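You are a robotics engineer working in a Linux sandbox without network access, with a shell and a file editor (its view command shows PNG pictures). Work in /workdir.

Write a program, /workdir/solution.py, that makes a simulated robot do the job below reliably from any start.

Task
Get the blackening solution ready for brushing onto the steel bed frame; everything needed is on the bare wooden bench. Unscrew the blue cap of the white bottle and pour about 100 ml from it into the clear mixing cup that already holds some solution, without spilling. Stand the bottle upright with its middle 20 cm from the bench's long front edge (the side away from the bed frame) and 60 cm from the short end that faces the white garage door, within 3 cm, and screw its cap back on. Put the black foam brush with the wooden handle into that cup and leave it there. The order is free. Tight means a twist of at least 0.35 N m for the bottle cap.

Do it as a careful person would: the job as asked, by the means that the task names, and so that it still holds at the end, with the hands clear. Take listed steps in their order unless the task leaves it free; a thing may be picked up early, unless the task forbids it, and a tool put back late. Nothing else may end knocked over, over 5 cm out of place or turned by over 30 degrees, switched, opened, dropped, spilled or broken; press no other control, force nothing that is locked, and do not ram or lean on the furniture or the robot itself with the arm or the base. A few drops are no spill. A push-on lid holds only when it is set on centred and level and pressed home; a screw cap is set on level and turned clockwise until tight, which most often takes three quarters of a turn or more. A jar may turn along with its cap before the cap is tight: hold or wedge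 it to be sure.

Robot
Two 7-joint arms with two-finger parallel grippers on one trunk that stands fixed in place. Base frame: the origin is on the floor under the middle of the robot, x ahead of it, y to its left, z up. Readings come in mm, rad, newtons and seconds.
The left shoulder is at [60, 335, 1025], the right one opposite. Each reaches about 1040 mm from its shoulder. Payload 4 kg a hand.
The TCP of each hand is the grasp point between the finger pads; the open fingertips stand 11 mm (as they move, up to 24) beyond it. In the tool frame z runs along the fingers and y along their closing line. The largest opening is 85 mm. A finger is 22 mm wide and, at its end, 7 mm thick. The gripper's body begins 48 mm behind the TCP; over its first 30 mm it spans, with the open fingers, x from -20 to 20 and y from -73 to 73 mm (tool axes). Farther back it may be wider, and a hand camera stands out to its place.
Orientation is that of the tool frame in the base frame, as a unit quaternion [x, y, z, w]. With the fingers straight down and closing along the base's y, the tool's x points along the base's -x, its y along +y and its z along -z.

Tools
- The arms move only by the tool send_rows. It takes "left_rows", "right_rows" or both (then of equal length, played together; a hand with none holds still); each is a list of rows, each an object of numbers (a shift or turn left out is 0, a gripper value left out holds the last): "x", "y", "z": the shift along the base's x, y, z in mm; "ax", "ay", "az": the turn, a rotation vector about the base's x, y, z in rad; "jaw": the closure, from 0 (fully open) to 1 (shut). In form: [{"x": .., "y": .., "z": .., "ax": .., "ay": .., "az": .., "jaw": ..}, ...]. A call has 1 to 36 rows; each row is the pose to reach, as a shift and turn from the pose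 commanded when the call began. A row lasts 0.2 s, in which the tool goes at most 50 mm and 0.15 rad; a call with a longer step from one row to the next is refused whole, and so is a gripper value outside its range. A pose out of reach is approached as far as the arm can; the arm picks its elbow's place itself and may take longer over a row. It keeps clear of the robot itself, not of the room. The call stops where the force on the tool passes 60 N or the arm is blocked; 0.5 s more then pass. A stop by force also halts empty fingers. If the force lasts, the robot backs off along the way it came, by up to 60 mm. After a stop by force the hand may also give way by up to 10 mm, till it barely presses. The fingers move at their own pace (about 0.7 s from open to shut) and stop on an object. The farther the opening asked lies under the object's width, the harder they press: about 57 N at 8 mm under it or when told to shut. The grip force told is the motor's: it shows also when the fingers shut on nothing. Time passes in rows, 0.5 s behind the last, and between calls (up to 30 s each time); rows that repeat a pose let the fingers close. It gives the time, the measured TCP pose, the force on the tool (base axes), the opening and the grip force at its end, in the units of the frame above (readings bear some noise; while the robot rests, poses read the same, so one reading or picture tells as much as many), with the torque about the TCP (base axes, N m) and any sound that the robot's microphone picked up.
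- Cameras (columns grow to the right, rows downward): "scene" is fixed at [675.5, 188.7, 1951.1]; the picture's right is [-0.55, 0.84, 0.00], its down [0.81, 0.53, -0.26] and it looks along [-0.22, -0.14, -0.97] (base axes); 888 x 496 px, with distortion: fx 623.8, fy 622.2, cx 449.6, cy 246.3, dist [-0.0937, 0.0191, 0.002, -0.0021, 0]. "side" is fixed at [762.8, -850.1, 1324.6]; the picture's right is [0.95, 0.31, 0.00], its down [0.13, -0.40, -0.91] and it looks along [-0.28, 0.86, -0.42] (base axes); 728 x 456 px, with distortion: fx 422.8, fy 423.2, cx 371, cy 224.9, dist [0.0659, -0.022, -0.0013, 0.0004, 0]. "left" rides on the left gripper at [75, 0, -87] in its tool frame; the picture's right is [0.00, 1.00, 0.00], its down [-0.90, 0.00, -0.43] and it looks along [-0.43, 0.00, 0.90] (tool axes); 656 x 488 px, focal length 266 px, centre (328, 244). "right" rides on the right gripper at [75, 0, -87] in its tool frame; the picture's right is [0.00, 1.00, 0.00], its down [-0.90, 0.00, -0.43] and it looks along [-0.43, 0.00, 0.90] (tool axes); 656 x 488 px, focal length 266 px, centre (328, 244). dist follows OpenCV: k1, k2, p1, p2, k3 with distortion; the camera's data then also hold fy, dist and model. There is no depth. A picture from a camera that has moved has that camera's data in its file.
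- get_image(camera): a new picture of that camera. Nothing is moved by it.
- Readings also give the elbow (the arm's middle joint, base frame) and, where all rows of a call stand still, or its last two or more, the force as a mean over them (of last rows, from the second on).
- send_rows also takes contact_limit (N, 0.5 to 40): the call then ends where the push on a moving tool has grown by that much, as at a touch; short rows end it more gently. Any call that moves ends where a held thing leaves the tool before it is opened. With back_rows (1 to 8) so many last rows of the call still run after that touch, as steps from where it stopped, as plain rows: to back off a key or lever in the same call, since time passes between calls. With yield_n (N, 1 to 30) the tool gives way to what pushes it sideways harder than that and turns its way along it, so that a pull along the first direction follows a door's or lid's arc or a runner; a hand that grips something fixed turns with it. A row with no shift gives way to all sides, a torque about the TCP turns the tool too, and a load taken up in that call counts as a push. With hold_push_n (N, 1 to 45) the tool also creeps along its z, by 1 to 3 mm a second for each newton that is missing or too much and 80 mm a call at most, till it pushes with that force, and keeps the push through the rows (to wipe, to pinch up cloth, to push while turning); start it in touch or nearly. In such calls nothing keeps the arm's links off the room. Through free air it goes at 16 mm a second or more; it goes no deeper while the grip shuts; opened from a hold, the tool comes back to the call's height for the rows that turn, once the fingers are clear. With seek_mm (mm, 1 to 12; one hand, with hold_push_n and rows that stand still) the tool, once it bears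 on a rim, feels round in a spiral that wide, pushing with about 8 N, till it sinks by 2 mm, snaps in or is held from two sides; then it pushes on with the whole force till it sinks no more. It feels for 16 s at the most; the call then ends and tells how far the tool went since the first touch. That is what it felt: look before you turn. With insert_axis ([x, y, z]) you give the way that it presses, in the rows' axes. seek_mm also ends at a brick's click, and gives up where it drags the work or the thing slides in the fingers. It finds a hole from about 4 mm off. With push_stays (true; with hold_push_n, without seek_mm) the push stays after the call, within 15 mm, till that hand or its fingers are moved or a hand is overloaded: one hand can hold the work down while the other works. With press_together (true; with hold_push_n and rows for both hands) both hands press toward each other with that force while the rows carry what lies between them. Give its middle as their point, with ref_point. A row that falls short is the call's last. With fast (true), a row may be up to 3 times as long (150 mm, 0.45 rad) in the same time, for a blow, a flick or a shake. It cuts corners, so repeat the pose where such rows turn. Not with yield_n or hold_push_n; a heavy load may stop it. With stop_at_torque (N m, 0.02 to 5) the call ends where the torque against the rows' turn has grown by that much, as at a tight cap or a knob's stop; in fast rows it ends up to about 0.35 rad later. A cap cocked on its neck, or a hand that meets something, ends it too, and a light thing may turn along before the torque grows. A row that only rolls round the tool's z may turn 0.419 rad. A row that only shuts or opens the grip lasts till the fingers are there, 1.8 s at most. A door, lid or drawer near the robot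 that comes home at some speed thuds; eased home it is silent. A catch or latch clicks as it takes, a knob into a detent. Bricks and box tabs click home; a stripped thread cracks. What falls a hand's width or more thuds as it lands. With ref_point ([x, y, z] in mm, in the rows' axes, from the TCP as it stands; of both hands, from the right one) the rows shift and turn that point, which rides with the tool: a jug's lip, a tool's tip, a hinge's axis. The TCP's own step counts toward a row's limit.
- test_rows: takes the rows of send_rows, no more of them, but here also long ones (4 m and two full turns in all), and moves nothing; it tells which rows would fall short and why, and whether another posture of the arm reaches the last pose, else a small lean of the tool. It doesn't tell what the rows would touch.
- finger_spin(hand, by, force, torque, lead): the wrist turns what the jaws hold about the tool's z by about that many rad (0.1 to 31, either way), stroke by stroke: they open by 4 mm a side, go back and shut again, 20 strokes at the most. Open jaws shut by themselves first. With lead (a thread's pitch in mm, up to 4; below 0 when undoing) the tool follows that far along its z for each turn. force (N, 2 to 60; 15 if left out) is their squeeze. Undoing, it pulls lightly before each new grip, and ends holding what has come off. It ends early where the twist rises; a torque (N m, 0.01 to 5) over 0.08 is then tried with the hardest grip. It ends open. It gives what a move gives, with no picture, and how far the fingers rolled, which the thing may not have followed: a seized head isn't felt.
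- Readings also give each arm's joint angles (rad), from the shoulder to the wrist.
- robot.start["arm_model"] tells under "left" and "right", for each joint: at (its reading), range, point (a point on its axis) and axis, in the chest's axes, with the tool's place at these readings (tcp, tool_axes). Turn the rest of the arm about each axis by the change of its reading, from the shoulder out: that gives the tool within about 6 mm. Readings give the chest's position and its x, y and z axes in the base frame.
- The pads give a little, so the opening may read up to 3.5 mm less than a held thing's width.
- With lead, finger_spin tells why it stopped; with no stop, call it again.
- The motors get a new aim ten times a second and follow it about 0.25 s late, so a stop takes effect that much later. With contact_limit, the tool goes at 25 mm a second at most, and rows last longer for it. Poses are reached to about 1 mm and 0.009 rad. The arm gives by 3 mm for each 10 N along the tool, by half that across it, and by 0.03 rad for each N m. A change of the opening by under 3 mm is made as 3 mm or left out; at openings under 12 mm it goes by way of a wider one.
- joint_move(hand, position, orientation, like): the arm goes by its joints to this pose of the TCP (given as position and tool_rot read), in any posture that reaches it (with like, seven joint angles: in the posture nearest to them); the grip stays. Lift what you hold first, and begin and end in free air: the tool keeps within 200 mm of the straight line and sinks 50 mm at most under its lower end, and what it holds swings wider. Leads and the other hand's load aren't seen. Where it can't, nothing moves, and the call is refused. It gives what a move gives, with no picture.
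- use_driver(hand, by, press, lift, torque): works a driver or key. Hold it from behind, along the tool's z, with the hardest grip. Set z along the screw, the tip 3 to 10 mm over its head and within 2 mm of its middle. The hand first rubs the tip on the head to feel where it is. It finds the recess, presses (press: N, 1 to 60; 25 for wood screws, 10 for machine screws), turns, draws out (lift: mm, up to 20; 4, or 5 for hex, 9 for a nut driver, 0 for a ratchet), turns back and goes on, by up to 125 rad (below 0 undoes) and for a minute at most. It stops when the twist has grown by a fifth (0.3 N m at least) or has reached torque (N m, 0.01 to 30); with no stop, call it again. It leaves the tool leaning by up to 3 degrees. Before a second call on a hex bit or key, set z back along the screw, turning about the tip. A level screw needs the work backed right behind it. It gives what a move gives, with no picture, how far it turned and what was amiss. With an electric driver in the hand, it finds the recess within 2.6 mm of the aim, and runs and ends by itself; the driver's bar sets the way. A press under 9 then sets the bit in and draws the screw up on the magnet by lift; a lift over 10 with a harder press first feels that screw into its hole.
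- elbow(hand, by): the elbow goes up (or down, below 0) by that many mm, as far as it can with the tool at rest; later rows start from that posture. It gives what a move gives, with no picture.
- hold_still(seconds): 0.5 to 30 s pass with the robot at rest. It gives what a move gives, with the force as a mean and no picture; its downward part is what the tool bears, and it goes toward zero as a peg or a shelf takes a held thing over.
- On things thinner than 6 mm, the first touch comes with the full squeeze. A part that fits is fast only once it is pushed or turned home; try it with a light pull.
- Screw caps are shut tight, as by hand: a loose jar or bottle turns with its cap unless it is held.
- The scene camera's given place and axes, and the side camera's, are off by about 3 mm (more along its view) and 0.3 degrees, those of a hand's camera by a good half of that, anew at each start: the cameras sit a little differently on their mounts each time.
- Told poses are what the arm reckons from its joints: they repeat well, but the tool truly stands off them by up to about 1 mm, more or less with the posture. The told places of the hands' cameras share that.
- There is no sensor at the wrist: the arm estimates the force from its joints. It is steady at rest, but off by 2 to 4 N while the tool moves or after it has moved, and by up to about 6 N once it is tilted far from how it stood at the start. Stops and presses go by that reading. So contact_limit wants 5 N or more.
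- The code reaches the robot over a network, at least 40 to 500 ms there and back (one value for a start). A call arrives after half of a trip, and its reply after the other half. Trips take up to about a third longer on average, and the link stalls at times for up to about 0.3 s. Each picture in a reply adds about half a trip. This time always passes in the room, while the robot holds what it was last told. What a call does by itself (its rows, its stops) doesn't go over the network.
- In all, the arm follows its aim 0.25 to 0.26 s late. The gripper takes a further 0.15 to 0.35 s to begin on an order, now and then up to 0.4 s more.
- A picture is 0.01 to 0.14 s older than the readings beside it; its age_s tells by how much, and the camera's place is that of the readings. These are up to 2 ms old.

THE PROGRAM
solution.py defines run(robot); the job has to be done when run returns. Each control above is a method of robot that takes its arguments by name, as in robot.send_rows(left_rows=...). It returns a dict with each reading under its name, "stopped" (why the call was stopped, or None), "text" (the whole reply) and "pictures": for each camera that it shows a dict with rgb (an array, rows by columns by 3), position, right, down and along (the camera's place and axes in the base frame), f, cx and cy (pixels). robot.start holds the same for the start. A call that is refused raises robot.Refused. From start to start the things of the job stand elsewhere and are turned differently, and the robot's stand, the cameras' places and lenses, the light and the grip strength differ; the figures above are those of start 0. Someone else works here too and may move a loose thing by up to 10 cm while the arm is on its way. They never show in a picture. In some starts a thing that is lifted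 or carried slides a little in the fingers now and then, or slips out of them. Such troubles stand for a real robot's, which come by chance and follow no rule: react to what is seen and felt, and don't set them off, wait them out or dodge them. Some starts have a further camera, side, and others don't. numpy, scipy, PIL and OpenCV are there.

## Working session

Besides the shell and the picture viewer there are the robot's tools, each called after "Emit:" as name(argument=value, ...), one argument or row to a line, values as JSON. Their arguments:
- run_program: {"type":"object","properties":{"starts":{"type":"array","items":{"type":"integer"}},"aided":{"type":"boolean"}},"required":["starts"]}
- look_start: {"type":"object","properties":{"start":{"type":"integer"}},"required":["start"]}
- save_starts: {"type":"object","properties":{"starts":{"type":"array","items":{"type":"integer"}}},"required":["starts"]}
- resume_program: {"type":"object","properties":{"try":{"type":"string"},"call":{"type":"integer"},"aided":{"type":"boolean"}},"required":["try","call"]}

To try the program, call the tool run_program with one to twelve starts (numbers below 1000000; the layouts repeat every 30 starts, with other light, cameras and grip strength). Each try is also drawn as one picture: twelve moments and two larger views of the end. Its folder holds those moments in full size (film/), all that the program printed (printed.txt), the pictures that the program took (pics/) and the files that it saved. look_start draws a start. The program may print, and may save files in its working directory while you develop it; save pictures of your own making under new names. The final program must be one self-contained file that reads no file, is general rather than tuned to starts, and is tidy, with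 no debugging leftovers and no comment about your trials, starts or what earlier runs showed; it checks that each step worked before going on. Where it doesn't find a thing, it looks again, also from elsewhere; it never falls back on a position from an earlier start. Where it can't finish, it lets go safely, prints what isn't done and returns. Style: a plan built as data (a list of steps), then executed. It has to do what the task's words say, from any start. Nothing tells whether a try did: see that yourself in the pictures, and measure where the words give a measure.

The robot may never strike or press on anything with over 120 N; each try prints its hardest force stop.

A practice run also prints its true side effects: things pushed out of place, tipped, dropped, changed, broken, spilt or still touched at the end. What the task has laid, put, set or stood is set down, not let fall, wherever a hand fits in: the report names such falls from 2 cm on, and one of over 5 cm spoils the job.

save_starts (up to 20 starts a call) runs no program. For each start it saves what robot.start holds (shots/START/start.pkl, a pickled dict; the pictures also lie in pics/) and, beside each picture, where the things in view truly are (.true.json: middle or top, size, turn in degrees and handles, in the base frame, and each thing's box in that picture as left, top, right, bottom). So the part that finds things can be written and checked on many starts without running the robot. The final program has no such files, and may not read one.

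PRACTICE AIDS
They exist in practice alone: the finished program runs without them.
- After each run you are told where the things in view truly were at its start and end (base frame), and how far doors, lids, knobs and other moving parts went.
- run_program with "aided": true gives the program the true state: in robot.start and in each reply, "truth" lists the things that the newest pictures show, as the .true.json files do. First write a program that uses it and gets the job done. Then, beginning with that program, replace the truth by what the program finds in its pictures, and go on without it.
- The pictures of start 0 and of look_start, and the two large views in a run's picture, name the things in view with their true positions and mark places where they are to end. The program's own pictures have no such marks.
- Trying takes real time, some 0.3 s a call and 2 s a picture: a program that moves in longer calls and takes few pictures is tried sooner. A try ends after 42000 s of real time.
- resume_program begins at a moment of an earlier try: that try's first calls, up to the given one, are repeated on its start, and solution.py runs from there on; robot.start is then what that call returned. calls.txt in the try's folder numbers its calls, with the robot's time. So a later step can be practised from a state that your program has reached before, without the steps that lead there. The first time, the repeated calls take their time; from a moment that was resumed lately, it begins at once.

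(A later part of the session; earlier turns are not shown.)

```bash
cd /workdir && sed -n 381,720p src/g_job.py
```

```text
            if self.capped:
                self.unscrew()
        self.lay_cap()
        if self.room.cap is None:
            self.search("cap")

    def set_cap_on(self):
        """Brings the held cap down over the neck and leaves it there, with the fingers round it."""
        right, xy = self.right, self.bottle_place()[:2]
        over, on_rim = on_bench(xy, CAP_TOP + CAP_LOOK), NECK_TOP + CAP_HEIGHT + CAP_GRIP + BENCH_SHY
        R = right.upright(over, WRIST_END)
        right.travel(over, R)
        for _ in range(2):
            view = right.view()
            slide = self.see_cap(view) - self.cap_sight
            if slide[2] < -11:
                raise Trouble("the cap has slid too far between the fingers")
            xy = self.look_down(view, mouth_score, xy)
            over[:2] = xy - (R @ (self.cap_aim + slide * (abs(slide[0]) > 2.5, 0, 0)))[:2]
            right.go(over, R)
        right.go(on_bench(over, on_rim + slide[2] + 6), R, step=12)
        self.left.view()  #dbg
        reply = right.send([{}] * 3, hold_push_n=9, seek_mm=4)
        note("seek", right.p, right.read("force"), reply["stopped"], reply["text"][-200:].replace("\n", " | "))  #dbg
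        slide = self.see_cap(right.view()) - self.cap_sight
        note("sunk %.1f" % (BENCH_TOP + on_rim + slide[2] - right.p[2]))  #dbg
        if right.p[2] > BENCH_TOP + on_rim + slide[2] - 5:
            right.go(over, R, step=12)
            raise Trouble("the cap has not gone over the neck")
        right.load, self.capped = NO_BALLS, True
        if norm(slide) > 4:
            right.grip(CAP_OPENING)
            right.go(right.p + R @ (slide * (1, 0, 1)), step=8)

    def recap(self):
        right = self.right
        self.lay_cap()
        self.take_bottle()
        if not self.capped and not self.search("cap"):
            self.stand_bottle_aside()
            self.locate("cap")
        self.stand_for_work()
        if self.capped:
            self.unscrew()
            self.lay_cap()
        self.take_cap()
        self.set_cap_on()
        for _ in range(3):
            why = self.spin(by=14.0, torque=CAP_TWIST, lead=3.0)
            if why:
                break
        right.grip(CAP_OPENING)
        right.go(on_bench(right.p, CAP_TOP + CAP_LOOK), step=15)
        if "twist" not in why or not self.cap_level() < min(self.cap_seat + 2.5, BENCH_TOP + CAP_TOP):
            raise Trouble("the cap has not gone home")
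        right.park()

    # ------------------------------------------------------------ pouring

    def watch(self):
        """The right camera's view, without what the bottle hides."""
        foot, axes = self.grip.thing(self.left.p, self.left.R)
        return self.right.view(rings(BOTTLE[:4] + (0, 4), foot, axes), rings(BOTTLE[3:] + (2, 5), foot, axes))

    def stand_by_cup(self):
        """Has the bottle beside the cup and the right camera over it. Gives the heading and the side for pouring."""
        left, right, room = self.left, self.right, self.room
        right.park()
        self.take_bottle()
        if self.bottle_slide() > 16:
            self.stand_for_work()
        self.update()
        if room.cup is None:
            self.locate("cup")
        yaw, side, way, watch = plan_pour(left, right, self.grip, self.bottle_place(), self.spurned)
        self.carry(*way)
        left.go(*pour_poses(self.grip, room.cup, yaw, side, 0.0), step=15)
        right.travel(*watch)
        self.see_bottle()
        if self.bottle_slide() > 16:
            raise Trouble("the bottle has slid too far between the fingers")
        view = self.watch()
        cup = self.spot("cup", view, room.cup, 115)
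        if cup is None:
            self.spurned.append(view.origin)
            right.park()
            self.locate("cup")
            raise Trouble("the cup was not under the camera")
        error, room.cup = cup - room.cup, cup
        if norm(error) > 20:
            raise Trouble("the cup has been moved")
        if norm(error) < 13:
            self.scene_error[:2] += error
        if find_level(view, cup)[1] < 0.2:
            self.spurned.append(view.origin)
            raise Trouble("the level in the cup is not to be seen")
        return yaw, side

    def pour(self):
        """Tilts in steps till it runs, then by what is missing; the last word has the level at rest."""
        yaw, side = self.stand_by_cup()
        left, cup = self.left, self.room.cup

        def tilt():
            return np.arccos(min(self.grip.thing(left.p, left.R)[1][2, 2], 1.0))

        def tilt_to(angle, swing):
            angles = np.linspace(tilt(), min(angle, MOST_TILT), 12)
            left.go(*pour_poses(self.grip, cup, yaw, side, angles), step=20, swing=swing)
            self.check_bottle()

        def volume():
            view = self.watch()
            note("t %.1f tilt %.1f holds %.0f level %.2f clear %.2f cup %.2f" % (self.link.readings["clock"], np.degrees(tilt()), retained(tilt()), *find_level(view, cup), rim_score(view, cup)), "ml %.0f" % (cup_volume(find_level(view, cup)[0]) - (self.cup_held or 0)))  #dbg
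            if rim_score(view, cup) < 0.3:
                raise Trouble("the cup is no longer under the bottle")
            return cup_volume(find_level(view, cup)[0])

        def missing(wait=0.0):
            if wait:
                self.link.call("hold_still", seconds=wait)
                self.see_bottle()
            self.poured = volume() - self.cup_held
            return POUR_ML - self.poured

        def can_tilt_on():
            return tilt() < MOST_TILT - 0.05

        try:
            tilt_to(DRY_TILT, 0.08)
            self.see_bottle()
            if self.poured < 8:
                self.cup_held = volume()
            wanted = missing()
            if wanted < 8:
                return
            while can_tilt_on():
                tilt_to(tilt_for(retained(tilt()) - min(28, max(wanted, 15))), 0.05)
                if missing() < wanted - 8:
                    break
            keep = []
            for _ in range(4):
                keep.append(retained(tilt()) - missing(1.5) - RUNNING_EXCESS)
                if retained(tilt()) < np.mean(keep[-2:]) + 6 or not can_tilt_on():
                    break
                tilt_to(tilt_for(np.mean(keep[-2:])), 0.006)
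            for _ in range(3):
                steepest, empty = tilt(), not can_tilt_on()
                tilt_to(steepest - 0.3, 0.1)
                wanted = missing(2.5)
                if wanted < 9 or empty:
                    break
                tilt_to(steepest - 0.05, 0.05)
                tilt_to(tilt_for(retained(steepest) - 0.8 * wanted), 0.008)
                self.link.call("hold_still", seconds=2.0)
        finally:
            if self.holds_bottle():
                tilt_to(0.0, 0.1)
        volume()  #dbg

    # ------------------------------------------------------------ the brush

    def holds_brush(self, hand):
        return abs(hand.width - 2 * HANDLE_RADIUS) < 4

    def take_brush(self):
        """Picks the brush up by its handle. Where this grip won't do for the cup, gives a place to lay it first."""
        room = self.room
        try:
            hand, grip, stopover = plan_pick(self.hands, self.locate("brush"))
        except NoWay:
            if room.bottle is not None and norm(room.bottle - room.brush[:2]) < BRUSH_LENGTH:
                self.take_bottle()
                self.stand_bottle_aside()
            raise
        p, R = grip.tool(*lying(room.brush))
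        hand.grip(BRUSH_OPENING)
        hand.travel(p - BRUSH_STAND_OFF * R[:, 2], R)
        view, offsets = hand.view(), np.arange(-20, 21, 2.0)
        pose, value = find_near(lambda b: near_brush_score(view, b), room.brush, offsets, offsets, offsets[::2] / 130)
        note("brush near", pose, "%.2f" % value)  #dbg
        if value < 0.48:
            raise Trouble("the brush is not under the hand")
        p, R = grip.tool(*lying(pose))
        hand.go(p - np.array([65, 20])[:, None] * R[:, 2], R, step=15)
        if hand.touch(p, force=8, step=2.5):
            hand.go(hand.p + 1.5 * UP)
        view = hand.view()
        note("handle", hand.p - p, *find_near(lambda b: handle_score(view, b), pose, offsets[7:14], offsets[7:14], offsets[9:12] / 60))  #dbg
        if find_near(lambda b: handle_score(view, b), pose, offsets[7:14], offsets[7:14], offsets[9:12] / 60)[1] < 0.14:
            raise Trouble("the handle is not between the fingers")
        hand.grip(0)
        note("brush width", hand.width, hand.p)  #dbg
        if not self.holds_brush(hand):
            raise Trouble("the fingers have missed the handle")
        hand.load, self.brush_hold, room.brush = grip.load(BRUSH_BALLS), (hand, grip, pose), None
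        hand.go(hand.p + 40 * UP, step=10)
        return stopover

    def release_brush(self):
        hand = self.brush_hold[0]
        if not self.holds_brush(hand):
            raise Trouble("the brush is not in the hand")
        hand.grip(BRUSH_OPENING)
        hand.load, self.brush_hold = NO_BALLS, None

    def lay_brush(self, pose=None):
        """Lays the brush on the bench, at that pose or where it lay, if a hand has it."""
        if self.brush_hold is not None:
            hand, grip, home = self.brush_hold
            pose = home if pose is None else pose
            p, R = grip.tool(*lying(pose))
            hand.travel(p + 50 * UP, R)
            hand.go(p + 16 * UP, R, step=15)
            hand.touch(p, force=8)
            self.release_brush()
            self.room.brush = pose
            hand.go(hand.p - BRUSH_STAND_OFF * R[:, 2], step=20)
            hand.park()

    def check_cup(self):
        """Makes sure that the scene camera shows the cup nowhere else, and no bare wood in its place."""
        cup, view = self.room.cup, self.update()
        note("bare at cup %.2f" % view.share(view.wood, rings([(20, 15), (20, 28)], on_bench(cup))))  #dbg
        if self.room.cup is not cup or view.share(view.wood, rings([(20, 15), (20, 28)], on_bench(cup))) > 0.5:
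            raise Trouble("the cup has been moved")

    def dip_brush(self):
        room = self.room
        self.locate("cup")
        if self.brush_hold is None:
            stopover = self.take_brush()
            if stopover is not None:
                self.lay_brush(stopover)
                self.take_brush()
        hand, grip, _ = self.brush_hold
        cost, yaw, lean = (value[0] for value in plan_dip(hand, grip[None]))
        note("dip", hand.name, cost, yaw, lean)  #dbg
        if not np.isfinite(cost):
            self.lay_brush()
            raise Trouble("this grip won't get the brush into the cup")
        hand.travel(*dip_poses(grip, room.cup, yaw, lean, HIGH_CARRY))
        self.check_cup()
        hand.view()  #dbg
        if hand.touch(dip_poses(grip, room.cup, yaw, lean, 70)[0], force=7, step=5):
            raise Trouble("the brush has met something over the cup")
        self.check_cup()
        met = hand.touch(dip_poses(grip, room.cup, yaw, lean, 0)[0], force=7, step=4)
        note("dipped", met, hand.p - dip_poses(grip, room.cup, yaw, lean, 0)[0], hand.width)  #dbg
        if met and norm(hand.p - dip_poses(grip, room.cup, yaw, lean, 0)[0]) > 35:
            raise Trouble("the brush has not gone down into the cup")
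        self.release_brush()
        room.dipped = True
        hand.go(backing_away(hand.p, hand.R), step=15)
        hand.view()  #dbg
        hand.park()
        view = self.update()
        note("dipped score %.2f" % dipped_score(view, room.cup))  #dbg
        room.brush = self.spot("brush", view)
        if room.brush is not None:
            room.dipped = False
            raise Trouble("the brush lies on the bench")

    # ------------------------------------------------------------ at the end, and after a trouble

    def look_over(self):
        """Makes sure that the bottle has stayed in its place."""
        goal = self.room.bench.point(GOAL_FROM_FRONT, GOAL_FROM_END)
        if self.grip is not None or norm(self.locate("bottle") - goal) > 22:
            self.place_bottle()

    def recover(self):
        """Notes what the hands have lost, and frees them."""
        left, right = self.hands
        left.view(); right.view(); self.overview()  #dbg
        if self.grip is not None and not self.holds_bottle():
            self.grip, left.load = None, NO_BALLS
            left.grip(FULL_OPENING)
            left.follow([left.p - 90 * left.R[:, 2] * (1, 1, 0.3)], left.R, step=20)
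        if right.load is CAP_BALLS and not self.holds_cap():
            right.load = NO_BALLS
        if self.brush_hold is not None and not self.holds_brush(self.brush_hold[0]):
            self.brush_hold[0].load, self.brush_hold = NO_BALLS, None
        for hand in self.hands:
            if not len(hand.load) and hand.width < CAP_OPENING - 5:
                hand.grip(CAP_OPENING)

    def let_go(self):
        """Sets down whatever the hands hold, and takes them out of the way."""
        for part in (self.lay_cap, self.lay_brush, self.right.park, self.stand_bottle_aside, self.left.park):
            try:
                part()
            except Trouble as trouble:
                print(f"Letting go: {trouble}.")
                self.recover()


Step = namedtuple("Step", "what do needs", defaults=(None,))
PLAN = [
    Step("find the bench and the things on it", Job.survey),
    Step("unscrew the cap", Job.uncap, needs=Job.survey),
    Step("pour 100 ml into the cup", Job.pour, needs=Job.uncap),
    Step("screw the cap back on", Job.recap, needs=Job.uncap),
    Step("stand the bottle in its place", Job.place_bottle, needs=Job.survey),
    Step("put the brush into the cup", Job.dip_brush, needs=Job.survey),
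    Step("see that the bottle has stayed in its place", Job.look_over, needs=Job.place_bottle),
]


def attempt(job, step):
    """Does the step, beginning it again after a trouble. Tells whether it is done; if not, the hands have let go."""
    troubles = [None]
    for _ in range(ATTEMPTS):
        try:
            note("t %.0f" % job.link.readings["clock"], "=====", step.what)  #dbg
            if troubles[-1] is NoWay and troubles.count(NoWay) == 1:
                job.look_around()
            step.do(job)
            return True
        except Trouble as trouble:
            print(f"Trying to {step.what}: {trouble}.")
            note("TROUBLE", trouble)  #dbg
            troubles.append(type(trouble))
            job.recover()
    job.let_go()
    return False


def run(robot):
    job, done = Job(robot), [None]
    for step in PLAN:
        if step.needs in done and attempt(job, step):
            done.append(step.do)
    print(f"Poured about {job.poured:.0f} ml.")
    for step in PLAN:
        if step.do not in done:
            print(f"Not done: {step.what}.")
    note("t %.0f" % job.link.readings["clock"], "END poured %.0f" % job.poured)  #dbg
```

```bash
cd /workdir && cat src/e_hand.py src/c_view.py
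```

```text
# ---------------------------------------------------------------- moving

FULL_OPENING = 85.0
NO_BALLS = np.zeros((0, 4))


def strain(margin, least, ample):
    """The cost of a margin: 0 where it is ample, 1 at the least that will do, endless below that."""
    return np.where(margin < least, np.inf, (np.maximum(ample - margin, 0) / (ample - least)) ** 2)


def listed(values):
    return [float(v) for v in values]


class Link:
    """The robot with its newest readings."""

    def __init__(self, robot):
        self.robot, self.readings = robot, robot.start

    def call(self, control, **arguments):
        try:
            reply = getattr(self.robot, control)(**arguments)
        except self.robot.Refused as refusal:
            raise Refusal(f"{control} was refused: {refusal}")
        if "left_position" in reply:
            self.readings = reply
        return reply

    def picture(self, camera):
        return self.call("get_image", camera=camera)["pictures"][camera]


class Hand:
    """One hand with its arm. Its load is what it holds, as balls in the tool frame."""

    def __init__(self, link, name):
        self.link, self.name, self.arm = link, name, Arm(link.robot.start, name)
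        self.room, self.other, self.load = None, None, NO_BALLS

    def read(self, key):
        return np.array(self.link.readings[f"{self.name}_{key}"], float)

    @property
    def p(self):
        return self.read("position")

    @property
    def R(self):
        return Rotation.from_quat(self.read("tool_rot")).as_matrix()

    @property
    def width(self):
        return float(self.read("grip_width"))

    @property
    def body(self):
        return np.vstack([hand_balls(self.width), self.load])

    @property
    def balls(self):
        return self.arm.balls(self.p, self.R, self.read("elbow"), self.body)

    def view(self, *in_front):
        picture = self.link.picture(self.name)
        return View(picture, [self.p + block @ self.R.T for block in hand_blocks(self.width)] + list(in_front))

    def gap(self, p, R, elbow, body, skip, others):
        balls = self.arm.balls(p, R, elbow, body)
        return np.minimum(self.room.clearance(balls, skip), gap_between(balls, others))

    def cost(self, p, R, body, skip=(), others=NO_BALLS, least=6.0, ample=45.0):
        """The cost of each path, a row of poses: how near it comes to the arm's limits and to what is in the way."""
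        R = np.broadcast_to(R, p.shape + (3,))
        q, elbow, ease = self.arm.solve(p, R)
        cost = strain(ease.min(-1), 8, 60)
        cost[np.abs(np.diff(q, axis=-2)).max((-1, -2), initial=0) > 1.3] = np.inf
        for batch in np.array_split(np.flatnonzero(np.isfinite(cost)), 1 + ease.size // 5000):
            cost[batch] += strain(self.gap(p[batch], R[batch], elbow[batch], body, skip, others).min(-1), least, ample)
        return cost

    def send(self, rows, **options):
        return self.link.call("send_rows", **{f"{self.name}_rows": rows}, **options)

    def rows(self, p, R):
        moves = np.c_[p - self.p, turn_vector(R @ self.R.T)]
        return [dict(zip(("x", "y", "z", "ax", "ay", "az"), listed(move))) for move in moves]

    def follow(self, p, R, step=35.0, swing=0.12, **options):
        """Goes through the poses, at most step and swing a row. Tells whether it was stopped on the way."""
        p = np.vstack([self.p, p])
        R = np.concatenate([[self.R], np.broadcast_to(R, (len(p) - 1, 3, 3))])
        shifts, turns = np.diff(p, axis=0), turn_vector(R[1:] @ np.swapaxes(R[:-1], 1, 2))
        marks = np.append(0, np.cumsum(np.maximum(norm(shifts) / step, norm(turns) / swing) + 1e-6))
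        count = int(np.ceil(marks[-1]))
        index = np.interp(np.append(np.arange(count) + 0.5, count) / count * marks[-1], marks, np.arange(len(p)))
        k = np.minimum(index.astype(int), len(shifts) - 1)
        p, R = p[k] + (index - k)[:, None] * shifts[k], turn(turns[k], index - k) @ R[k]
        for part in np.array_split(np.arange(len(p)), 1 + len(p) // 22):
            stopped = self.send(self.rows(p[part], R[part]), **options)["stopped"]
            if stopped:
                note(self.name, "stopped:", stopped, self.p, self.read("force"))  #dbg
                return stopped
        return None

    def go(self, p, R=None, **pace):
        """Goes through the poses and makes sure that it has arrived."""
        p = np.reshape(p, (-1, 3))
        R = np.broadcast_to(self.R if R is None else R, p.shape + (3,))
        stopped = self.follow(p, R, **pace)
        if stopped or norm(self.p - p[-1]) > 8 or norm(turn_vector(R[-1] @ self.R.T)) > 0.06:
            note(self.name, "short", self.p, p[-1], self.read("joint angles"), self.link.readings["text"][-300:])  #dbg
            raise Trouble(f"the {self.name} hand did not get there ({stopped or 'out of reach'})")

    def touch(self, p, force=7.0, step=2.0):
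        """Creeps straight toward p. Tells whether it has met something."""
        return bool(self.follow([p], self.R, step=step, contact_limit=force))

    def grip(self, opening):
        """Asks for that opening and waits for the fingers."""
        self.send([{"jaw": float(np.clip(1 - opening / FULL_OPENING, 0, 1))}] * 3)

    def roll(self, angle):
        """Turns about the tool's z."""
        count = int(np.ceil(abs(angle) / 0.35))
        turns = np.outer(np.arange(1, count + 1) / count * angle, self.R[:, 2])
        if self.send([dict(zip(("ax", "ay", "az"), listed(v))) for v in turns])["stopped"]:
            raise Trouble(f"the {self.name} hand could not roll")

    def plan_travel(self, p, R):
        """The cheapest way to the pose: straight up, by the joints through some postures, straight down.

        A load is kept low and over the bench's bare front part.
        """
        q, body = self.read("joint angles"), self.body
        others = np.vstack([self.other.balls, self.arm.stand])
        heights = np.array([0.0, 50, 110, 180, 260])

        def column(p, R):
            path = p + heights[:, None, None] * np.linspace(0, 1, 6)[:, None] * UP
            R = np.broadcast_to(R, path.shape + (3,))
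            angles, elbow, ease = self.arm.solve(path, R)
            gap = self.gap(path, R, elbow, body, (), others)
            fine = (ease.min(1) >= min(ease[0, 0], 8) - 1) & (gap.min(1) >= min(gap[0, 0], 15) - 4)
            fine &= np.abs(np.diff(angles, axis=1)).max((1, 2)) < 0.6
            return angles[:, -1], np.flatnonzero(fine)

        def best_way(i, j, postures):
            legs = np.diff(postures, axis=1)
            paths = postures[:, :-1, None] + np.linspace(0, 1, 24)[:, None] * legs[:, :, None]
            tcp, axes, elbow = self.arm.forward(paths)
            gap = self.gap(tcp, axes, elbow, body, (), others).min((1, 2))
            cost = (2 * strain(gap, 15, 65) + (heights[i] + heights[j]) / 800 + np.abs(legs).max(-1).sum(-1) / 12
                    + norm(np.diff(tcp, axis=2)).sum((1, 2)) / 2500)
            if len(self.load):
                astray = ramp(np.abs(self.room.bench.measure(tcp)[..., 0] - 170), 80, 200)
                cost += 1.5 * astray.mean((1, 2)) + (tcp[..., 2].max((1, 2)) - max(p[2], self.p[2])) / 250
            k = np.argmin(cost)
            return cost[k], heights[i[k]], heights[j[k]], postures[k, 1:]

        tops, rises = column(self.p, self.R)
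        overs, lifts = column(p, R)
        tops += q - tops[0]
        i, j = grid(rises, lifts)
        best = best_way(i, j, np.stack([tops[i], overs[j]], 1))
        random = np.random.default_rng(0)
        for spread in (0.6, 1.0, 1.4):
            if best[0] < 1.2:
                break
            i, j = random.choice(rises, 250), random.choice(lifts, 250)
            via = tops[i] + random.uniform(0.1, 0.9, (250, 7)) * (overs[j] - tops[i])
            via += spread * random.normal(0, (0.3, 0.3, 0.2, 0.3, 0.4, 0.4, 0.4), (250, 7))
            via = np.clip(via, 0.2 - self.arm.limit, self.arm.limit - 0.2)
            via[:, 3] = np.maximum(via[:, 3], 0.4)
            best = min(best, best_way(i, j, np.stack([tops[i], via, overs[j]], 1)), key=lambda way: way[0])
        return best

    def travel(self, p, R):
        """Goes to the pose through free air, into the posture with the elbow up."""
        cost, rise, lift, postures = self.plan_travel(p, R)
        note(self.name, "travel", p, "cost %.2f" % cost, rise, lift, len(postures), postures[-1])  #dbg
        if not np.isfinite(cost):
            raise NoWay(f"there is no free way for the {self.name} hand")
        if rise:
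            self.go(self.p + rise * UP)
        stops = [self.read("joint angles")]
        for posture in postures:
            legs = 1 + int(np.max(np.abs(posture - stops[-1]) / (1.3, 1.3, 1.3, 1.3, 1.6, 1.6, 3.2)))
            stops += list(np.linspace(stops[-1], posture, legs + 1)[1:])
        poses = [self.arm.forward(stop)[:2] for stop in stops[1:-1]] + [(p + lift * UP, R)]
        for posture, pose in zip(stops[1:], poses):
            self.swing(posture, *pose)
        if lift or norm(self.p - p) > 3:
            self.go(p, R)

    def swing(self, posture, p, R):
        """Goes by the joints to the posture or, where the robot won't, by rows along the same way."""
        try:
            stopped = self.link.call("joint_move", hand=self.name, position=listed(p), like=listed(posture),
                                     orientation=listed(Rotation.from_matrix(R).as_quat()))["stopped"]
        except Refusal:
            note("joint_move refused", self.read("joint angles"), posture)  #dbg
            stopped = self.follow(*self.arm.forward(np.linspace(self.read("joint angles"), posture, 12)[1:])[:2])
        if np.abs(self.read("joint angles") - posture).max() > 0.15: note("posture off", self.read("joint angles"), posture)  #dbg
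        if stopped or norm(self.p - p) > 25:
            note("swing stopped", stopped, self.p, p)  #dbg
            raise Trouble(f"the {self.name} arm was stopped on its way ({stopped or 'out of reach'})")

    def upright(self, p, wrist=None):
        """The tool's axes for pointing straight down at p, with the last joint at that angle or about as it is."""
        if wrist is None:
            wrist = np.clip(self.read("joint angles")[6], -2.4, 2.4)
        R = tool_axes(rad(np.arange(0, 360, 2.0)), np.pi / 2)
        return R[np.argmin(np.abs(self.arm.solve(np.tile(p, (len(R), 1)), R)[0][:, 6] - wrist))]

    def park(self):
        """Goes out of the way of the other arm and of the scene camera."""
        rest = self.arm.shoulder + (305, np.sign(self.arm.shoulder[1]) * 215, 130)
        if norm(self.p - rest) > 60:
            self.travel(rest, self.upright(rest))


# ---------------------------------------------------------------- seeing

CLIPPED = 249


def ramp(value, low, high):
    return np.clip((value - low) / (high - low), 0, 1)


class View:
    """One picture with its camera, leaving out what the convex bodies in_front hide.

    Colours are scaled so that the bench's wood always looks the same.
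    """
    WOOD = np.array([205.0, 176.0, 134.0])

    def __init__(self, picture, in_front=()):
        self.origin = np.array(picture["position"], float)
        self.axes = np.array([picture["right"], picture["down"], picture["along"]], float)
        self.focal = np.array([picture["f"], picture.get("fy", picture["f"])], float)
        self.centre = np.array([picture["cx"], picture["cy"]], float) - 0.5
        self.lens = np.array(picture.get("dist", np.zeros(5)), float)
        rgb = cv2.GaussianBlur(np.asarray(picture["rgb"], np.float32), (0, 0), 0.7)
        self.size = np.array(rgb.shape[1::-1])
        clipped = rgb.max(2) > CLIPPED
        rgb = rgb * self.balance(rgb)
        self.light = light = rgb.mean(2)
        self.warmth = warmth = (rgb[..., 0] - rgb[..., 2]) / (rgb.sum(2) + 30)
        self.wood = np.maximum(ramp(warmth, 0.085, 0.11) * ramp(warmth, 0.21, 0.18) * ramp(light, 100, 130), clipped)
        self.white = ramp(warmth, 0.105, 0.08) * ramp(warmth, -0.02, 0.005) * ramp(light, 90, 135)
        self.blue = ramp(warmth, 0.005, -0.035)
        self.cool = ramp(warmth, 0.09, 0.05) * ramp(light, 200, 170)
        self.dark = ramp(light, 100, 75) * ramp(warmth, -0.05, -0.02)
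        self.tone = np.log(light + 15)
        self.slopes = np.dstack([cv2.Sobel(channel, cv2.CV_32F, dx, 1 - dx, scale=1 / 8)
                                 for dx in (1, 0) for channel in (self.tone, 4 * cv2.GaussianBlur(warmth, (0, 0), 1))])
        self.open = np.zeros(light.shape, np.float32)
        self.open[1:-1, 1:-1] = 1
        for points in in_front:
            pixels = self.project(points)
            pixels = pixels[pixels[:, 0] > -999]
            if len(pixels) > 2:
                cv2.fillConvexPoly(self.open, cv2.convexHull(np.round(pixels).astype(np.int32)), 0)

    def balance(self, rgb):
        """Channel gains, from the warmest of the pixels that look at bench height in front of the robot."""
        v, u = np.mgrid[0:self.size[1]:4, 0:self.size[0]:4].reshape(2, -1)
        rays = np.c_[(np.c_[u, v] - self.centre) / self.focal, np.ones(len(u))] @ self.axes
        hits = self.origin + rays * (BENCH_TOP - self.origin[2]) / np.minimum(rays[:, 2:], -1e-3)
        ahead = np.all((hits[:, :2] > (430, -800)) & (hits[:, :2] < (1300, 600)), 1)
        colours = rgb[v, u][ahead]
        if len(colours) < 100:
            return np.float32(1)
        colours = colours[colours[:, 0] >= 0.65 * np.percentile(colours[:, 0], 95)]
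        if np.sum(colours.max(1) <= CLIPPED) >= 30:
            colours = colours[colours.max(1) <= CLIPPED]
        excess = colours[:, 0] - colours[:, 2]
        top = np.percentile(excess, 95)
        return (self.WOOD / np.maximum(np.median(colours[excess >= top - 0.25 * abs(top)], 0), 40)).astype(np.float32)

    def project(self, points):
        """Pixels of points; those behind the camera or far outside its view come out as -1000."""
        c = (np.asarray(points) - self.origin) @ self.axes.T
        x, y = np.moveaxis(c[..., :2] / np.maximum(c[..., 2:], 1e-3), -1, 0)
        r2 = np.minimum(x * x + y * y, 9.0)
        k1, k2, p1, p2, k3 = self.lens
        gain = 1 + r2 * (k1 + r2 * (k2 + r2 * k3))
        bent = np.stack([x * gain + 2 * p1 * x * y + p2 * (r2 + 2 * x * x),
                         y * gain + 2 * p2 * x * y + p1 * (r2 + 2 * y * y)], -1)
        return np.where((r2 < 3.5)[..., None], bent * self.focal + self.centre, -1000.0)

    def inside(self, pixels):
        return self.at(self.open, pixels) > 0.99

    @staticmethod
    def at(image, pixels):
        """The image's values at the pixels, 0 outside it."""
        flat = np.asarray(pixels, np.float32).reshape(-1, 2)
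        rows = np.concatenate([flat, np.zeros((1024 - len(flat) % 1024, 2), np.float32)]).reshape(-1, 1024, 2)
        values = cv2.remap(image, rows, None, cv2.INTER_LINEAR).reshape((-1,) + image.shape[2:])
        return values[:len(flat)].reshape(pixels.shape[:-1] + image.shape[2:])

    def sample(self, image, points):
        return self.at(image, self.project(points))

    def grain(self, point):
        """The size of a pixel at that point."""
        return norm(point - self.origin) / self.focal[0]

    def across(self, points, along):
        """Pixels of points on a curve, and the unit normals of its image."""
        pixels = self.project(points)
        tangent = self.project(points + 0.5 * along) - pixels
        return pixels, tangent[..., ::-1] * (1, -1) / (norm(tangent)[..., None] + 1e-9)

    def contrast(self, pixels, normal):
        """How fast the colour changes at the pixels, along the normals."""
        slopes = self.at(self.slopes, pixels)
        return norm(slopes[..., :2] * normal[..., :1] + slopes[..., 2:] * normal[..., 1:])

    def edge(self, curve, faint=0.05):
        """How well (0 to 1) the picture shows an edge along a curve, by the part of it that lies in view."""
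        points, along, real = curve
        pixels, normal = self.across(points, along)
        strength = self.contrast(pixels, normal)
        return self.mean(strength / (strength + faint), real & self.inside(pixels))

    def band(self, curve, half_width):
        """How well the picture shows edges on both sides of a curve."""
        points, along, real = curve
        pixels, normal = self.across(points, along)
        aside = normal * (half_width / self.grain(points))[..., None]
        strength = np.sqrt(self.contrast(pixels + aside, normal) * self.contrast(pixels - aside, normal))
        return self.mean(strength / (strength + 0.1), real & self.inside(pixels + aside) & self.inside(pixels - aside))

    def ridge(self, curve, half_width):
        """How well the picture shows a bright line along a curve."""
        points, along, real = curve
        pixels, normal = self.across(points, along)
        aside = normal * np.maximum(1.0 + half_width / self.grain(points), 2.0)[..., None]
        rise = self.at(self.tone, pixels) - (self.at(self.tone, pixels + aside) + self.at(self.tone, pixels - aside)) / 2
        return self.mean(rise / (np.abs(rise) + 0.15), real & self.inside(pixels + aside) & self.inside(pixels - aside))

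    def share(self, image, points):
        """The mean of an image over the points that lie in view."""
        pixels = self.project(points)
        return self.mean(self.at(image, pixels), self.inside(pixels), 0.9)

    @staticmethod
    def mean(values, valid, least=0.6):
        return (values * valid).sum(-1) / np.maximum(valid.sum(-1), least * valid.shape[-1])


class Round:
    """Round bodies (a foot point and an axis each) as a camera sees them; angle 0 faces the camera."""

    def __init__(self, view, foot, axis=UP):
        self.foot, self.axis = foot[..., None, :], np.broadcast_to(axis, foot.shape)[..., None, :]
        to_camera = view.origin - self.foot
        self.camera_height = np.sum(to_camera * self.axis, -1)
        flat = to_camera - self.camera_height[..., None] * self.axis
        self.camera_radius = norm(flat) + 1e-6
        self.front = flat / self.camera_radius[..., None]
        self.side = np.cross(self.axis, self.front)

    def spoke(self, angle):
        return np.cos(angle)[..., None] * self.front + np.sin(angle)[..., None] * self.side

    def points(self, height, radius, angle):
        height, radius = np.asarray(height, float), np.asarray(radius, float)
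        return self.foot + height[..., None] * self.axis + radius[..., None] * self.spoke(angle)

    def hoop(self, height, radius, first=-180, last=180, count=24):
        """A curve round the body between two angles in degrees."""
        angle = rad(first + (np.arange(count) + 0.5) * (last - first) / count)
        return self.points(height, radius, angle), self.spoke(angle + np.pi / 2), True

    def flanks(self, outline, heights):
        """The two curves along which the body stands out against what is behind it."""
        height, hand = grid(heights, (-1, 1))
        radius = np.interp(height, *outline.T)
        slope = (np.interp(height + 0.1, *outline.T) - radius) / 0.1
        cosine = (radius - slope * (height - self.camera_height)) / self.camera_radius
        angle = hand * np.arccos(np.clip(cosine, -1, 1))
        return self.points(height, radius, angle), self.axis + slope[:, None] * self.spoke(angle), np.abs(cosine) < 0.95


def best_of(score, poses):
    values = np.concatenate([score(poses[i:i + 4000]) for i in range(0, len(poses), 4000)])
    return poses[np.argmax(values)], values.max()


def polish(score, pose, steps, rounds=4):
    """Climbs to the best score near a pose on ever finer grids."""
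    pattern = np.stack(grid(*[np.linspace(-1, 1, 7)] * len(pose)), -1)
    for k in range(rounds):
        pose, value = best_of(score, pose + pattern * np.asarray(steps) * 0.45 ** k)
    return pose, value
```

```bash
cd /workdir && cat src/d_find.py
```

```text
def most_agreeing(values, width):
    """Which of the values lie in the fullest window of that width."""
    order = np.sort(values)
    first = order[np.argmax(np.searchsorted(order, order + width) - np.arange(len(order)))]
    return (values >= first) & (values <= first + width)


def find_bench(views):
    """The bench by its front edge and its left end, or None where the views don't show both."""
    step = 3.0
    cells = np.stack(np.meshgrid(np.arange(250, 1100, step), np.arange(-1000, 1100, step), indexing="ij"), -1)
    fronts, ends = [np.zeros((0, 2))], [np.zeros((0, 2))]
    for view in views:
        pixels = view.project(on_bench(cells))
        seen = view.inside(pixels)
        parts, count = ndimage.label(ndimage.binary_opening(view.at(view.wood, pixels) > 0.5, iterations=3))
        if count == 0:
            continue
        top = parts == 1 + np.argmax(np.bincount(parts.ravel())[1:])
        j = np.flatnonzero(top.any(0))
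        i = top.argmax(0)[j]
        fronts.append(cells[i, j][(i > 4) & seen[i - 4, j]] - (step / 2, 0))
        i = np.flatnonzero(top.any(1))
        j = top.shape[1] - 1 - top[:, ::-1].argmax(1)[i]
        ends.append(cells[i, j][seen[i, np.minimum(j + 6, top.shape[1] - 1)]] + (0, step / 2))
    fronts, ends = np.vstack(fronts), np.vstack(ends)
    if len(fronts) < 150 or len(ends) < 30:
        return None
    yaw = max(rad(np.arange(-25, 25, 0.25)), key=lambda a: most_agreeing(fronts @ heading(a)[:2], 12).sum())
    fronts = fronts[most_agreeing(fronts @ heading(yaw)[:2], 16)]
    yaw = -np.arctan(np.polyfit(fronts[:, 1], fronts[:, 0], 1)[0])
    back, left = heading(yaw)[:2], heading(yaw + np.pi / 2)[:2]
    front = np.mean(fronts @ back)
    ends = ends[(ends @ back < front + 300) & (ends @ left > np.percentile(fronts @ left, 99) - 30)] @ left
    if len(ends) < 25 or most_agreeing(ends, 16).sum() < 25:
        return None
    return Bench(front * back + ends[most_agreeing(ends, 16)].mean() * left, yaw)


def find_clutter(views, room):
    """How high other things than those of the job may stand on each bench cell; the first view is from above."""
    cells = room.cells()
    bare = np.any([view.sample(view.wood, on_bench(cells)) >= 0.5 for view in views], 0)
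    hull = cv2.convexHull(np.argwhere(ndimage.binary_opening(bare, iterations=2))[:, ::-1].astype(np.int32))
    covered = ndimage.binary_erosion(cv2.fillConvexPoly(np.zeros(bare.shape, np.uint8), hull, 1))
    covered &= np.all(room.bench.measure(cells) > 15, -1)
    eye = views[0].origin
    for x, y, radius, top in room.posts(()):
        for height in np.linspace(0, top, 6):
            behind = eye[:2] + ((x, y) - eye[:2]) * (eye[2] - BENCH_TOP) / (eye[2] - BENCH_TOP - height)
            covered &= norm(cells - behind) > 1.15 * radius + 12
    return carve(views, room, 240.0 * covered)


def carve(views, room, heights):
    """The heights, cut down to where one of the views sees bare wood through them."""
    cells, carved, covered = room.cells(), np.zeros(heights.shape), heights > 0
    for level in np.arange(0, heights.max(), 20.0):
        for view in views:
            covered[covered] = view.sample(view.wood, on_bench(cells[covered], level)) < 0.5
        covered = ndimage.binary_opening(covered & (heights > level), np.ones((2, 2)))
        carved[covered] = level + 20
    return carved


CAP = np.array([(0, CAP_RADIUS), (CAP_HEIGHT, CAP_RADIUS)])
HANDLE = np.array([(0, HANDLE_RADIUS), (BRUSH_LENGTH, HANDLE_RADIUS)])


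def cap_score(view, foot, axis=UP):
    """How well the blue cap fits, with the middle of its lower edge at each foot."""
    cap = Round(view, foot, axis)
    from_above = ramp(np.abs(cap.camera_height - CAP_HEIGHT / 2) / cap.camera_radius, 0.3, 0.8)[..., 0]
    angle = rad(np.arange(-150, 181, 30.0))
    blue = (from_above * view.share(view.blue, cap.points(CAP_HEIGHT, 11, angle))
            + (1 - from_above) * view.share(view.blue, cap.points(8, CAP_RADIUS, angle / 3.5)))
    edges = (2 * view.edge(cap.hoop(CAP_HEIGHT, CAP_RADIUS, 100, 260, 12)) * from_above
             + 2 * view.edge(cap.flanks(CAP, np.arange(2.0, 15, 3))) * (1 - from_above)
             + view.edge(cap.hoop(0, CAP_RADIUS, -75, 75, 12)))
    return (0.25 + 0.75 * blue) * edges / 3


def held_cap_score(view, foot, axis):
    """How well the cap fits, for the camera of the hand that holds it."""
    cap = Round(view, foot, axis)
    blue = view.share(view.blue, cap.points(CAP_HEIGHT, 13, rad(np.arange(0, 360, 30.0))))
    top, skirt = cap.hoop(CAP_HEIGHT, CAP_RADIUS - 0.5, count=36), cap.hoop(0, CAP_RADIUS - 0.5, -55, 55, 12)
    return (0.5 + 0.5 * blue) * (2 * view.edge(top, 0.1) + view.edge(skirt, 0.1)) / 3


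def worn_cap_score(view, foot):
    """How well the upright cap fits, for the camera of the hand that holds the bottle."""
    cap = Round(view, foot)
    blue = view.share(view.blue, cap.points(CAP_HEIGHT / 2, CAP_RADIUS, rad(np.arange(-50, 51, 10.0))))
    edges = (view.edge(cap.hoop(0, CAP_RADIUS, -65, 65, 20), 0.15) + view.edge(cap.flanks(CAP, np.arange(2, 15, 1.5)), 0.15)
             + 0.5 * view.edge(cap.hoop(CAP_HEIGHT, CAP_RADIUS - 0.5, 100, 260, 12), 0.15))
    return (0.25 + 0.75 * blue) * edges / 2.5


def body_score(view, foot, axis=UP, lowest=10):
    """How well the bottle's white body fits, with the middle of its bottom at each foot."""
    body = Round(view, foot, axis)
    height, angle = grid((128, 136, 143), rad(np.arange(-60, 61, 30.0)))
    from_above = ramp((body.camera_height - 120) / body.camera_radius, 1.5, 3)[..., 0]
    angle = angle * (1 + from_above[..., None])
    white = view.share(view.white, body.points(height, np.interp(height, *BOTTLE.T), angle))
    edges = (view.edge(body.hoop(120, BOTTLE_RADIUS, 70, 290, 16)) * from_above
             + view.edge(body.flanks(BOTTLE, np.linspace(lowest, 153, 18))) * (1 - from_above))
    return (0.2 + 0.8 * white ** 2) * edges


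def held_score(view, foot, axis):
    """How well the bottle's shoulder and top fit, with or without the cap, for the camera of the hand that holds it."""
    body = Round(view, foot, axis)
    mouth = body.hoop(NECK_TOP, NECK_RADIUS - 0.6)
    neck = (0.5 * view.ridge(mouth, 0.6) + 0.35 * view.edge(mouth)
            + 0.4 * view.edge(body.flanks(BOTTLE, np.linspace(154, 166, 5))))
    top = np.maximum(neck, cap_score(view, foot + (CAP_TOP - CAP_HEIGHT) * axis, axis))
    return 0.55 * view.edge(body.flanks(BOTTLE, np.linspace(96, 153, 26))) + 0.45 * top


def wears_cap(view, foot, axis):
    """Whether the top of the bottle's neck is much darker than its shoulder."""
    body, angles = Round(view, foot, axis), rad(np.arange(-30, 31, 10.0))
    neck, shoulder = (view.sample(view.light, body.points(height, np.interp(height, *BOTTLE.T), angles)).mean()
                      for height in (NECK_TOP - 4, 140))
    return neck < 0.55 * shoulder


def mouth_score(view, xy):
    """How well the standing bottle's open mouth fits each place, seen from above."""
    neck = Round(view, on_bench(xy))
    dark = view.share(view.dark, neck.points(NECK_TOP, 0.6 * NECK_RADIUS, rad(np.arange(0, 360, 30.0))))
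    return (0.25 + 0.75 * dark) * view.edge(neck.hoop(NECK_TOP, NECK_RADIUS - 1.2))


def top_score(view, xy):
    """How well the cap on the standing bottle fits each place."""
    return cap_score(view, on_bench(xy, CAP_TOP - CAP_HEIGHT))


def loose_cap_score(view, xy):
    return cap_score(view, on_bench(xy))


def bottle_score(view, xy):
    return np.sqrt(body_score(view, on_bench(xy)) * top_score(view, xy))


def open_bottle_score(view, xy):
    from_above = view.origin[2] > BENCH_TOP + NECK_TOP + 80
    body = body_score(view, on_bench(xy))
    return np.sqrt(body * mouth_score(view, xy)) if from_above else body


def cup_score(view, xy):
    cup = Round(view, on_bench(xy))
    height, angle = grid((40, 70, 100), rad(np.arange(-40, 41, 20.0)))
    inside = cup.points(height, 0.8 * np.interp(height, *CUP.T), angle)
    cool = view.share(view.cool, inside)
    from_side = ramp(cup.camera_radius / cup.camera_height, 0.5, 1.2)[..., 0]
    rim = view.ridge(cup.hoop(RIM_HEIGHT, RIM_RADIUS, count=36), 3.0)
    wall = view.edge(cup.flanks(CUP, np.arange(10.0, 115, 8))) + 0.5 * view.edge(cup.hoop(0, CUP[0, 1], -60, 60, 10))
    return (0.25 + 0.75 * cool) * (rim * (1 - 0.6 * from_side) + 0.5 * wall * from_side)


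def rim_score(view, xy):
    """How well the cup fits each place, for a camera that looks into it from nearby."""
    cup = Round(view, on_bench(xy))
    height, angle = grid((60, 80, 100), rad(np.arange(140, 221, 20.0)))
    wall = 1 - view.share(view.wood, cup.points(height, np.interp(height, *CUP.T), angle))
    rim = cup.hoop(RIM_HEIGHT, RIM_RADIUS, count=36)
    return wall * (0.7 * view.band(rim, 2.0) + 0.35 * view.ridge(rim, 3.0)
                   + 0.2 * view.edge(cup.flanks(CUP, np.arange(10.0, 60, 5))))


def foam_score(view, xy):
    """How much a dark patch of the foam's size stands alone on the wood at each place."""
    ring = heading(rad(np.arange(0, 360, 30.0)))
    centre = on_bench(xy, FOAM_HEIGHT / 2)[..., None, :]
    return view.share(view.dark, centre + np.vstack([3 * ring[::3], 19 * ring])) * view.share(view.wood, centre + 56 * ring)


class Lying:
    """Lying brushes, each as (x, y, direction of the foam), x and y being its middle."""
    TIP, ROOT, HALF = BRUSH_LENGTH / 2, BRUSH_LENGTH / 2 - FOAM_LENGTH, FOAM_WIDTH / 2

    def __init__(self, poses):
        self.middle = poses[..., None, :2]
        self.along, self.aside = heading(poses[..., 2:]), heading(poses[..., 2:] + np.pi / 2)

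    def points(self, along, aside=(0,), height=FOAM_HEIGHT / 2):
        along, aside = grid(along, aside)
        return on_bench(self.middle, height) + along[:, None] * self.along + aside[:, None] * self.aside

    def lengthwise(self, *place):
        return self.points(*place), self.along, True

    def crosswise(self, *place):
        return self.points(*place), self.aside, True


def brush_score(view, poses):
    """How well the whole brush fits each pose."""
    brush = Lying(poses)
    tip, root, half = brush.TIP, brush.ROOT, brush.HALF
    foam = np.linspace(root + 6, tip - 6, 5)
    dark = view.share(view.dark, brush.points(foam, np.linspace(5 - half, half - 5, 5), 12))
    sides = view.edge(brush.lengthwise(foam, (-half, half), 10))
    ends = view.edge(brush.crosswise((root, tip), (5 - half, 13 - half, half - 13, half - 5)))
    axis = brush.lengthwise(np.linspace(6 - tip, root - 8, 12))
    handle = view.ridge(axis, 1.3 * HANDLE_RADIUS) * view.share(view.wood, axis[0])
    return dark ** 2 * (0.25 * sides + 0.15 * ends + 0.8 * handle)


def handle_score(view, poses):
    """How well the handle with its free end fits each pose, for a camera close by."""
    brush = Lying(poses)
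    last, rest, beyond = (view.band(brush.lengthwise(np.linspace(*stretch, 8) - brush.TIP), HANDLE_RADIUS)
                          for stretch in ((2, 16), (22, 85), (-18, -4)))
    return np.sqrt(rest * np.maximum(last - 0.7 * beyond, 0))


def near_brush_score(view, poses):
    """How well the handle and the foam's root fit each pose, for a camera close by."""
    brush = Lying(poses)
    root, aside = brush.ROOT, (-20, -12, 12, 20)
    dark = view.share(view.dark, brush.points((root + 3, root + 9), aside, 12))
    bare = 1 - view.share(view.dark, brush.points((root - 14, root - 20), aside))
    sides = view.edge(brush.lengthwise((root + 4, root + 10), (-brush.HALF, brush.HALF), 12))
    end = view.edge(brush.crosswise((root,), aside, 1))
    return dark * bare * (0.15 * sides + 0.3 * end + handle_score(view, poses))


def dipped_score(view, cup):
    """How well the picture shows the brush's handle leaning out of the cup, whichever way."""
    yaw, lean = grid(rad(np.arange(0, 360, 3.0)), rad(np.arange(10, 46, 7.0)))
    along = (np.sin(lean)[:, None] * heading(yaw) + np.cos(lean)[:, None] * UP)[:, None]
    points = on_bench(cup, RIM_HEIGHT) + (RIM_RADIUS - 8) * heading(yaw)[:, None] + np.arange(-40, 1, 5.0)[:, None] * along
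    return np.max(view.ridge((points, along, True), 1.3 * HANDLE_RADIUS) * view.share(view.wood, points))


def places(room, near, radius, step):
    """A grid of bench points round a place, or over the front part of the bench where there is none."""
    if near is None:
        return room.bench.point(*grid(np.arange(0, 420, step), np.arange(0, 1400, step)))
    offsets = np.arange(-radius, radius + step, step)
    return np.stack(grid(offsets, offsets), -1) + near[:2]


def find_round(score, view, room, near=None, radius=0):
    """The best place for a round thing, and its score."""
    middle = room.bench.point(150, 600) if near is None else near
    step = np.clip(2.2 * view.grain(on_bench(middle, 100)), 1.0, 4.0)
    xy, _ = best_of(lambda p: score(view, p), places(room, near, radius, step))
    return polish(lambda p: score(view, p), xy, (2 * step, 2 * step))


def find_brush(view, room, near=None, radius=0):
    """The best pose for the brush, and its score."""
    spots = places(room, near, radius + BRUSH_LENGTH / 2, 5.0)
    values = foam_score(view, spots)
    step = np.clip(2.0 * view.grain(on_bench(spots[np.argmax(values)])), 1.5, 3.0)
    dx, dy, yaw = grid(np.arange(-9, 9.1, step), np.arange(-9, 9.1, step), rad(np.arange(0, 360, 3.0)))
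    offsets = np.c_[np.c_[dx, dy] - (BRUSH_LENGTH - FOAM_LENGTH) / 2 * heading(yaw)[:, :2], yaw]
    found = [] if near is None else [polish(lambda p: brush_score(view, p), near, (14, 14, 0.15), 5)]
    for _ in range(4):
        spot = spots[np.argmax(values)]
        pose, _ = best_of(lambda p: brush_score(view, p), np.append(spot, 0) + offsets)
        found.append(polish(lambda p: brush_score(view, p), pose, (4, 4, 0.06)))
        values[norm(spots - spot) < 35] = 0
        if values.max() < 0.2:
            break
    return max(found, key=lambda f: f[1])


def find_near(score, pose, *offsets):
    """The best pose on a grid of offsets from a pose, polished, and its score."""
    pose, _ = best_of(score, pose + np.stack(grid(*offsets), -1))
    return polish(score, pose, [1.2 * (axis[1] - axis[0]) for axis in offsets], 3)


def find_within(score, low, high, steps):
    """The best pose between two bounds, by ever closer samples round the best ones so far, and its score."""
    random = np.random.default_rng(0)
    poses = random.uniform(low, high, (8000, len(low)))
    values = score(poses)
    for k in range(6):
        best = np.argsort(values)[-(200 >> k):]
        near = random.choice(poses[best], 2000) + random.normal(0, np.multiply(steps, 0.7 ** k), (2000, len(low)))
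        poses, values = np.vstack([poses[best], near]), np.append(values[best], score(near))
    return poses[np.argmax(values)], values.max()


def find_level(view, cup):
    """The height at which the liquid meets the cup's far wall, seen over the rim, and how clear (0 to 1) that is."""
    heights, angles = np.arange(8, 95, 0.25), rad(np.arange(100, 261, 2.5))
    wall = Round(view, on_bench(cup))
    points = wall.points(heights[:, None], np.interp(heights, *CUP.T)[:, None] - 1, angles)
    pixels, normal = view.across(points, wall.spoke(angles + np.pi / 2))
    share = (BENCH_TOP + RIM_HEIGHT - points[..., 2:]) / (view.origin[2] - points[..., 2:])
    seen = view.inside(pixels) & (norm((points + share * (view.origin - points))[..., :2] - cup) < RIM_RADIUS - 7)
    strength = view.contrast(pixels, normal)
    profile = view.mean(strength / (strength + 0.15), seen, 0.2)
    k = np.argmax(profile)
    near = slice(max(k - 16, 0), k + 17)
    weights = np.maximum(profile[near] - 0.7 * profile[k], 1e-9)
    return np.sum(heights[near] * weights) / weights.sum(), profile[k] - np.median(profile)


def cup_volume(level):
    """The millilitres in the cup at that level."""
    heights = np.linspace(0, level, 50)
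    return np.pi * np.mean(np.interp(heights, *CUP.T) ** 2) * level / 1000


def retained(tilt):
    """The millilitres that the bottle can hold at that tilt."""
    heights = np.arange(1.5, NECK_TOP, 1.0)
    radii = np.interp(heights, *BOTTLE.T) - 1
    chord = np.clip(((NECK_TOP - heights) / np.tan(tilt) - (NECK_RADIUS - 1)) / radii, -1, 1)
    return np.sum(radii ** 2 * (np.pi - np.arccos(chord) + chord * np.sqrt(1 - chord ** 2))) / 1000


def tilt_for(millilitres):
    """The tilt at which the bottle holds just so much."""
    tilts = rad(np.arange(112, 39, -1.0))
    return np.interp(millilitres, [retained(tilt) for tilt in tilts], tilts)
```

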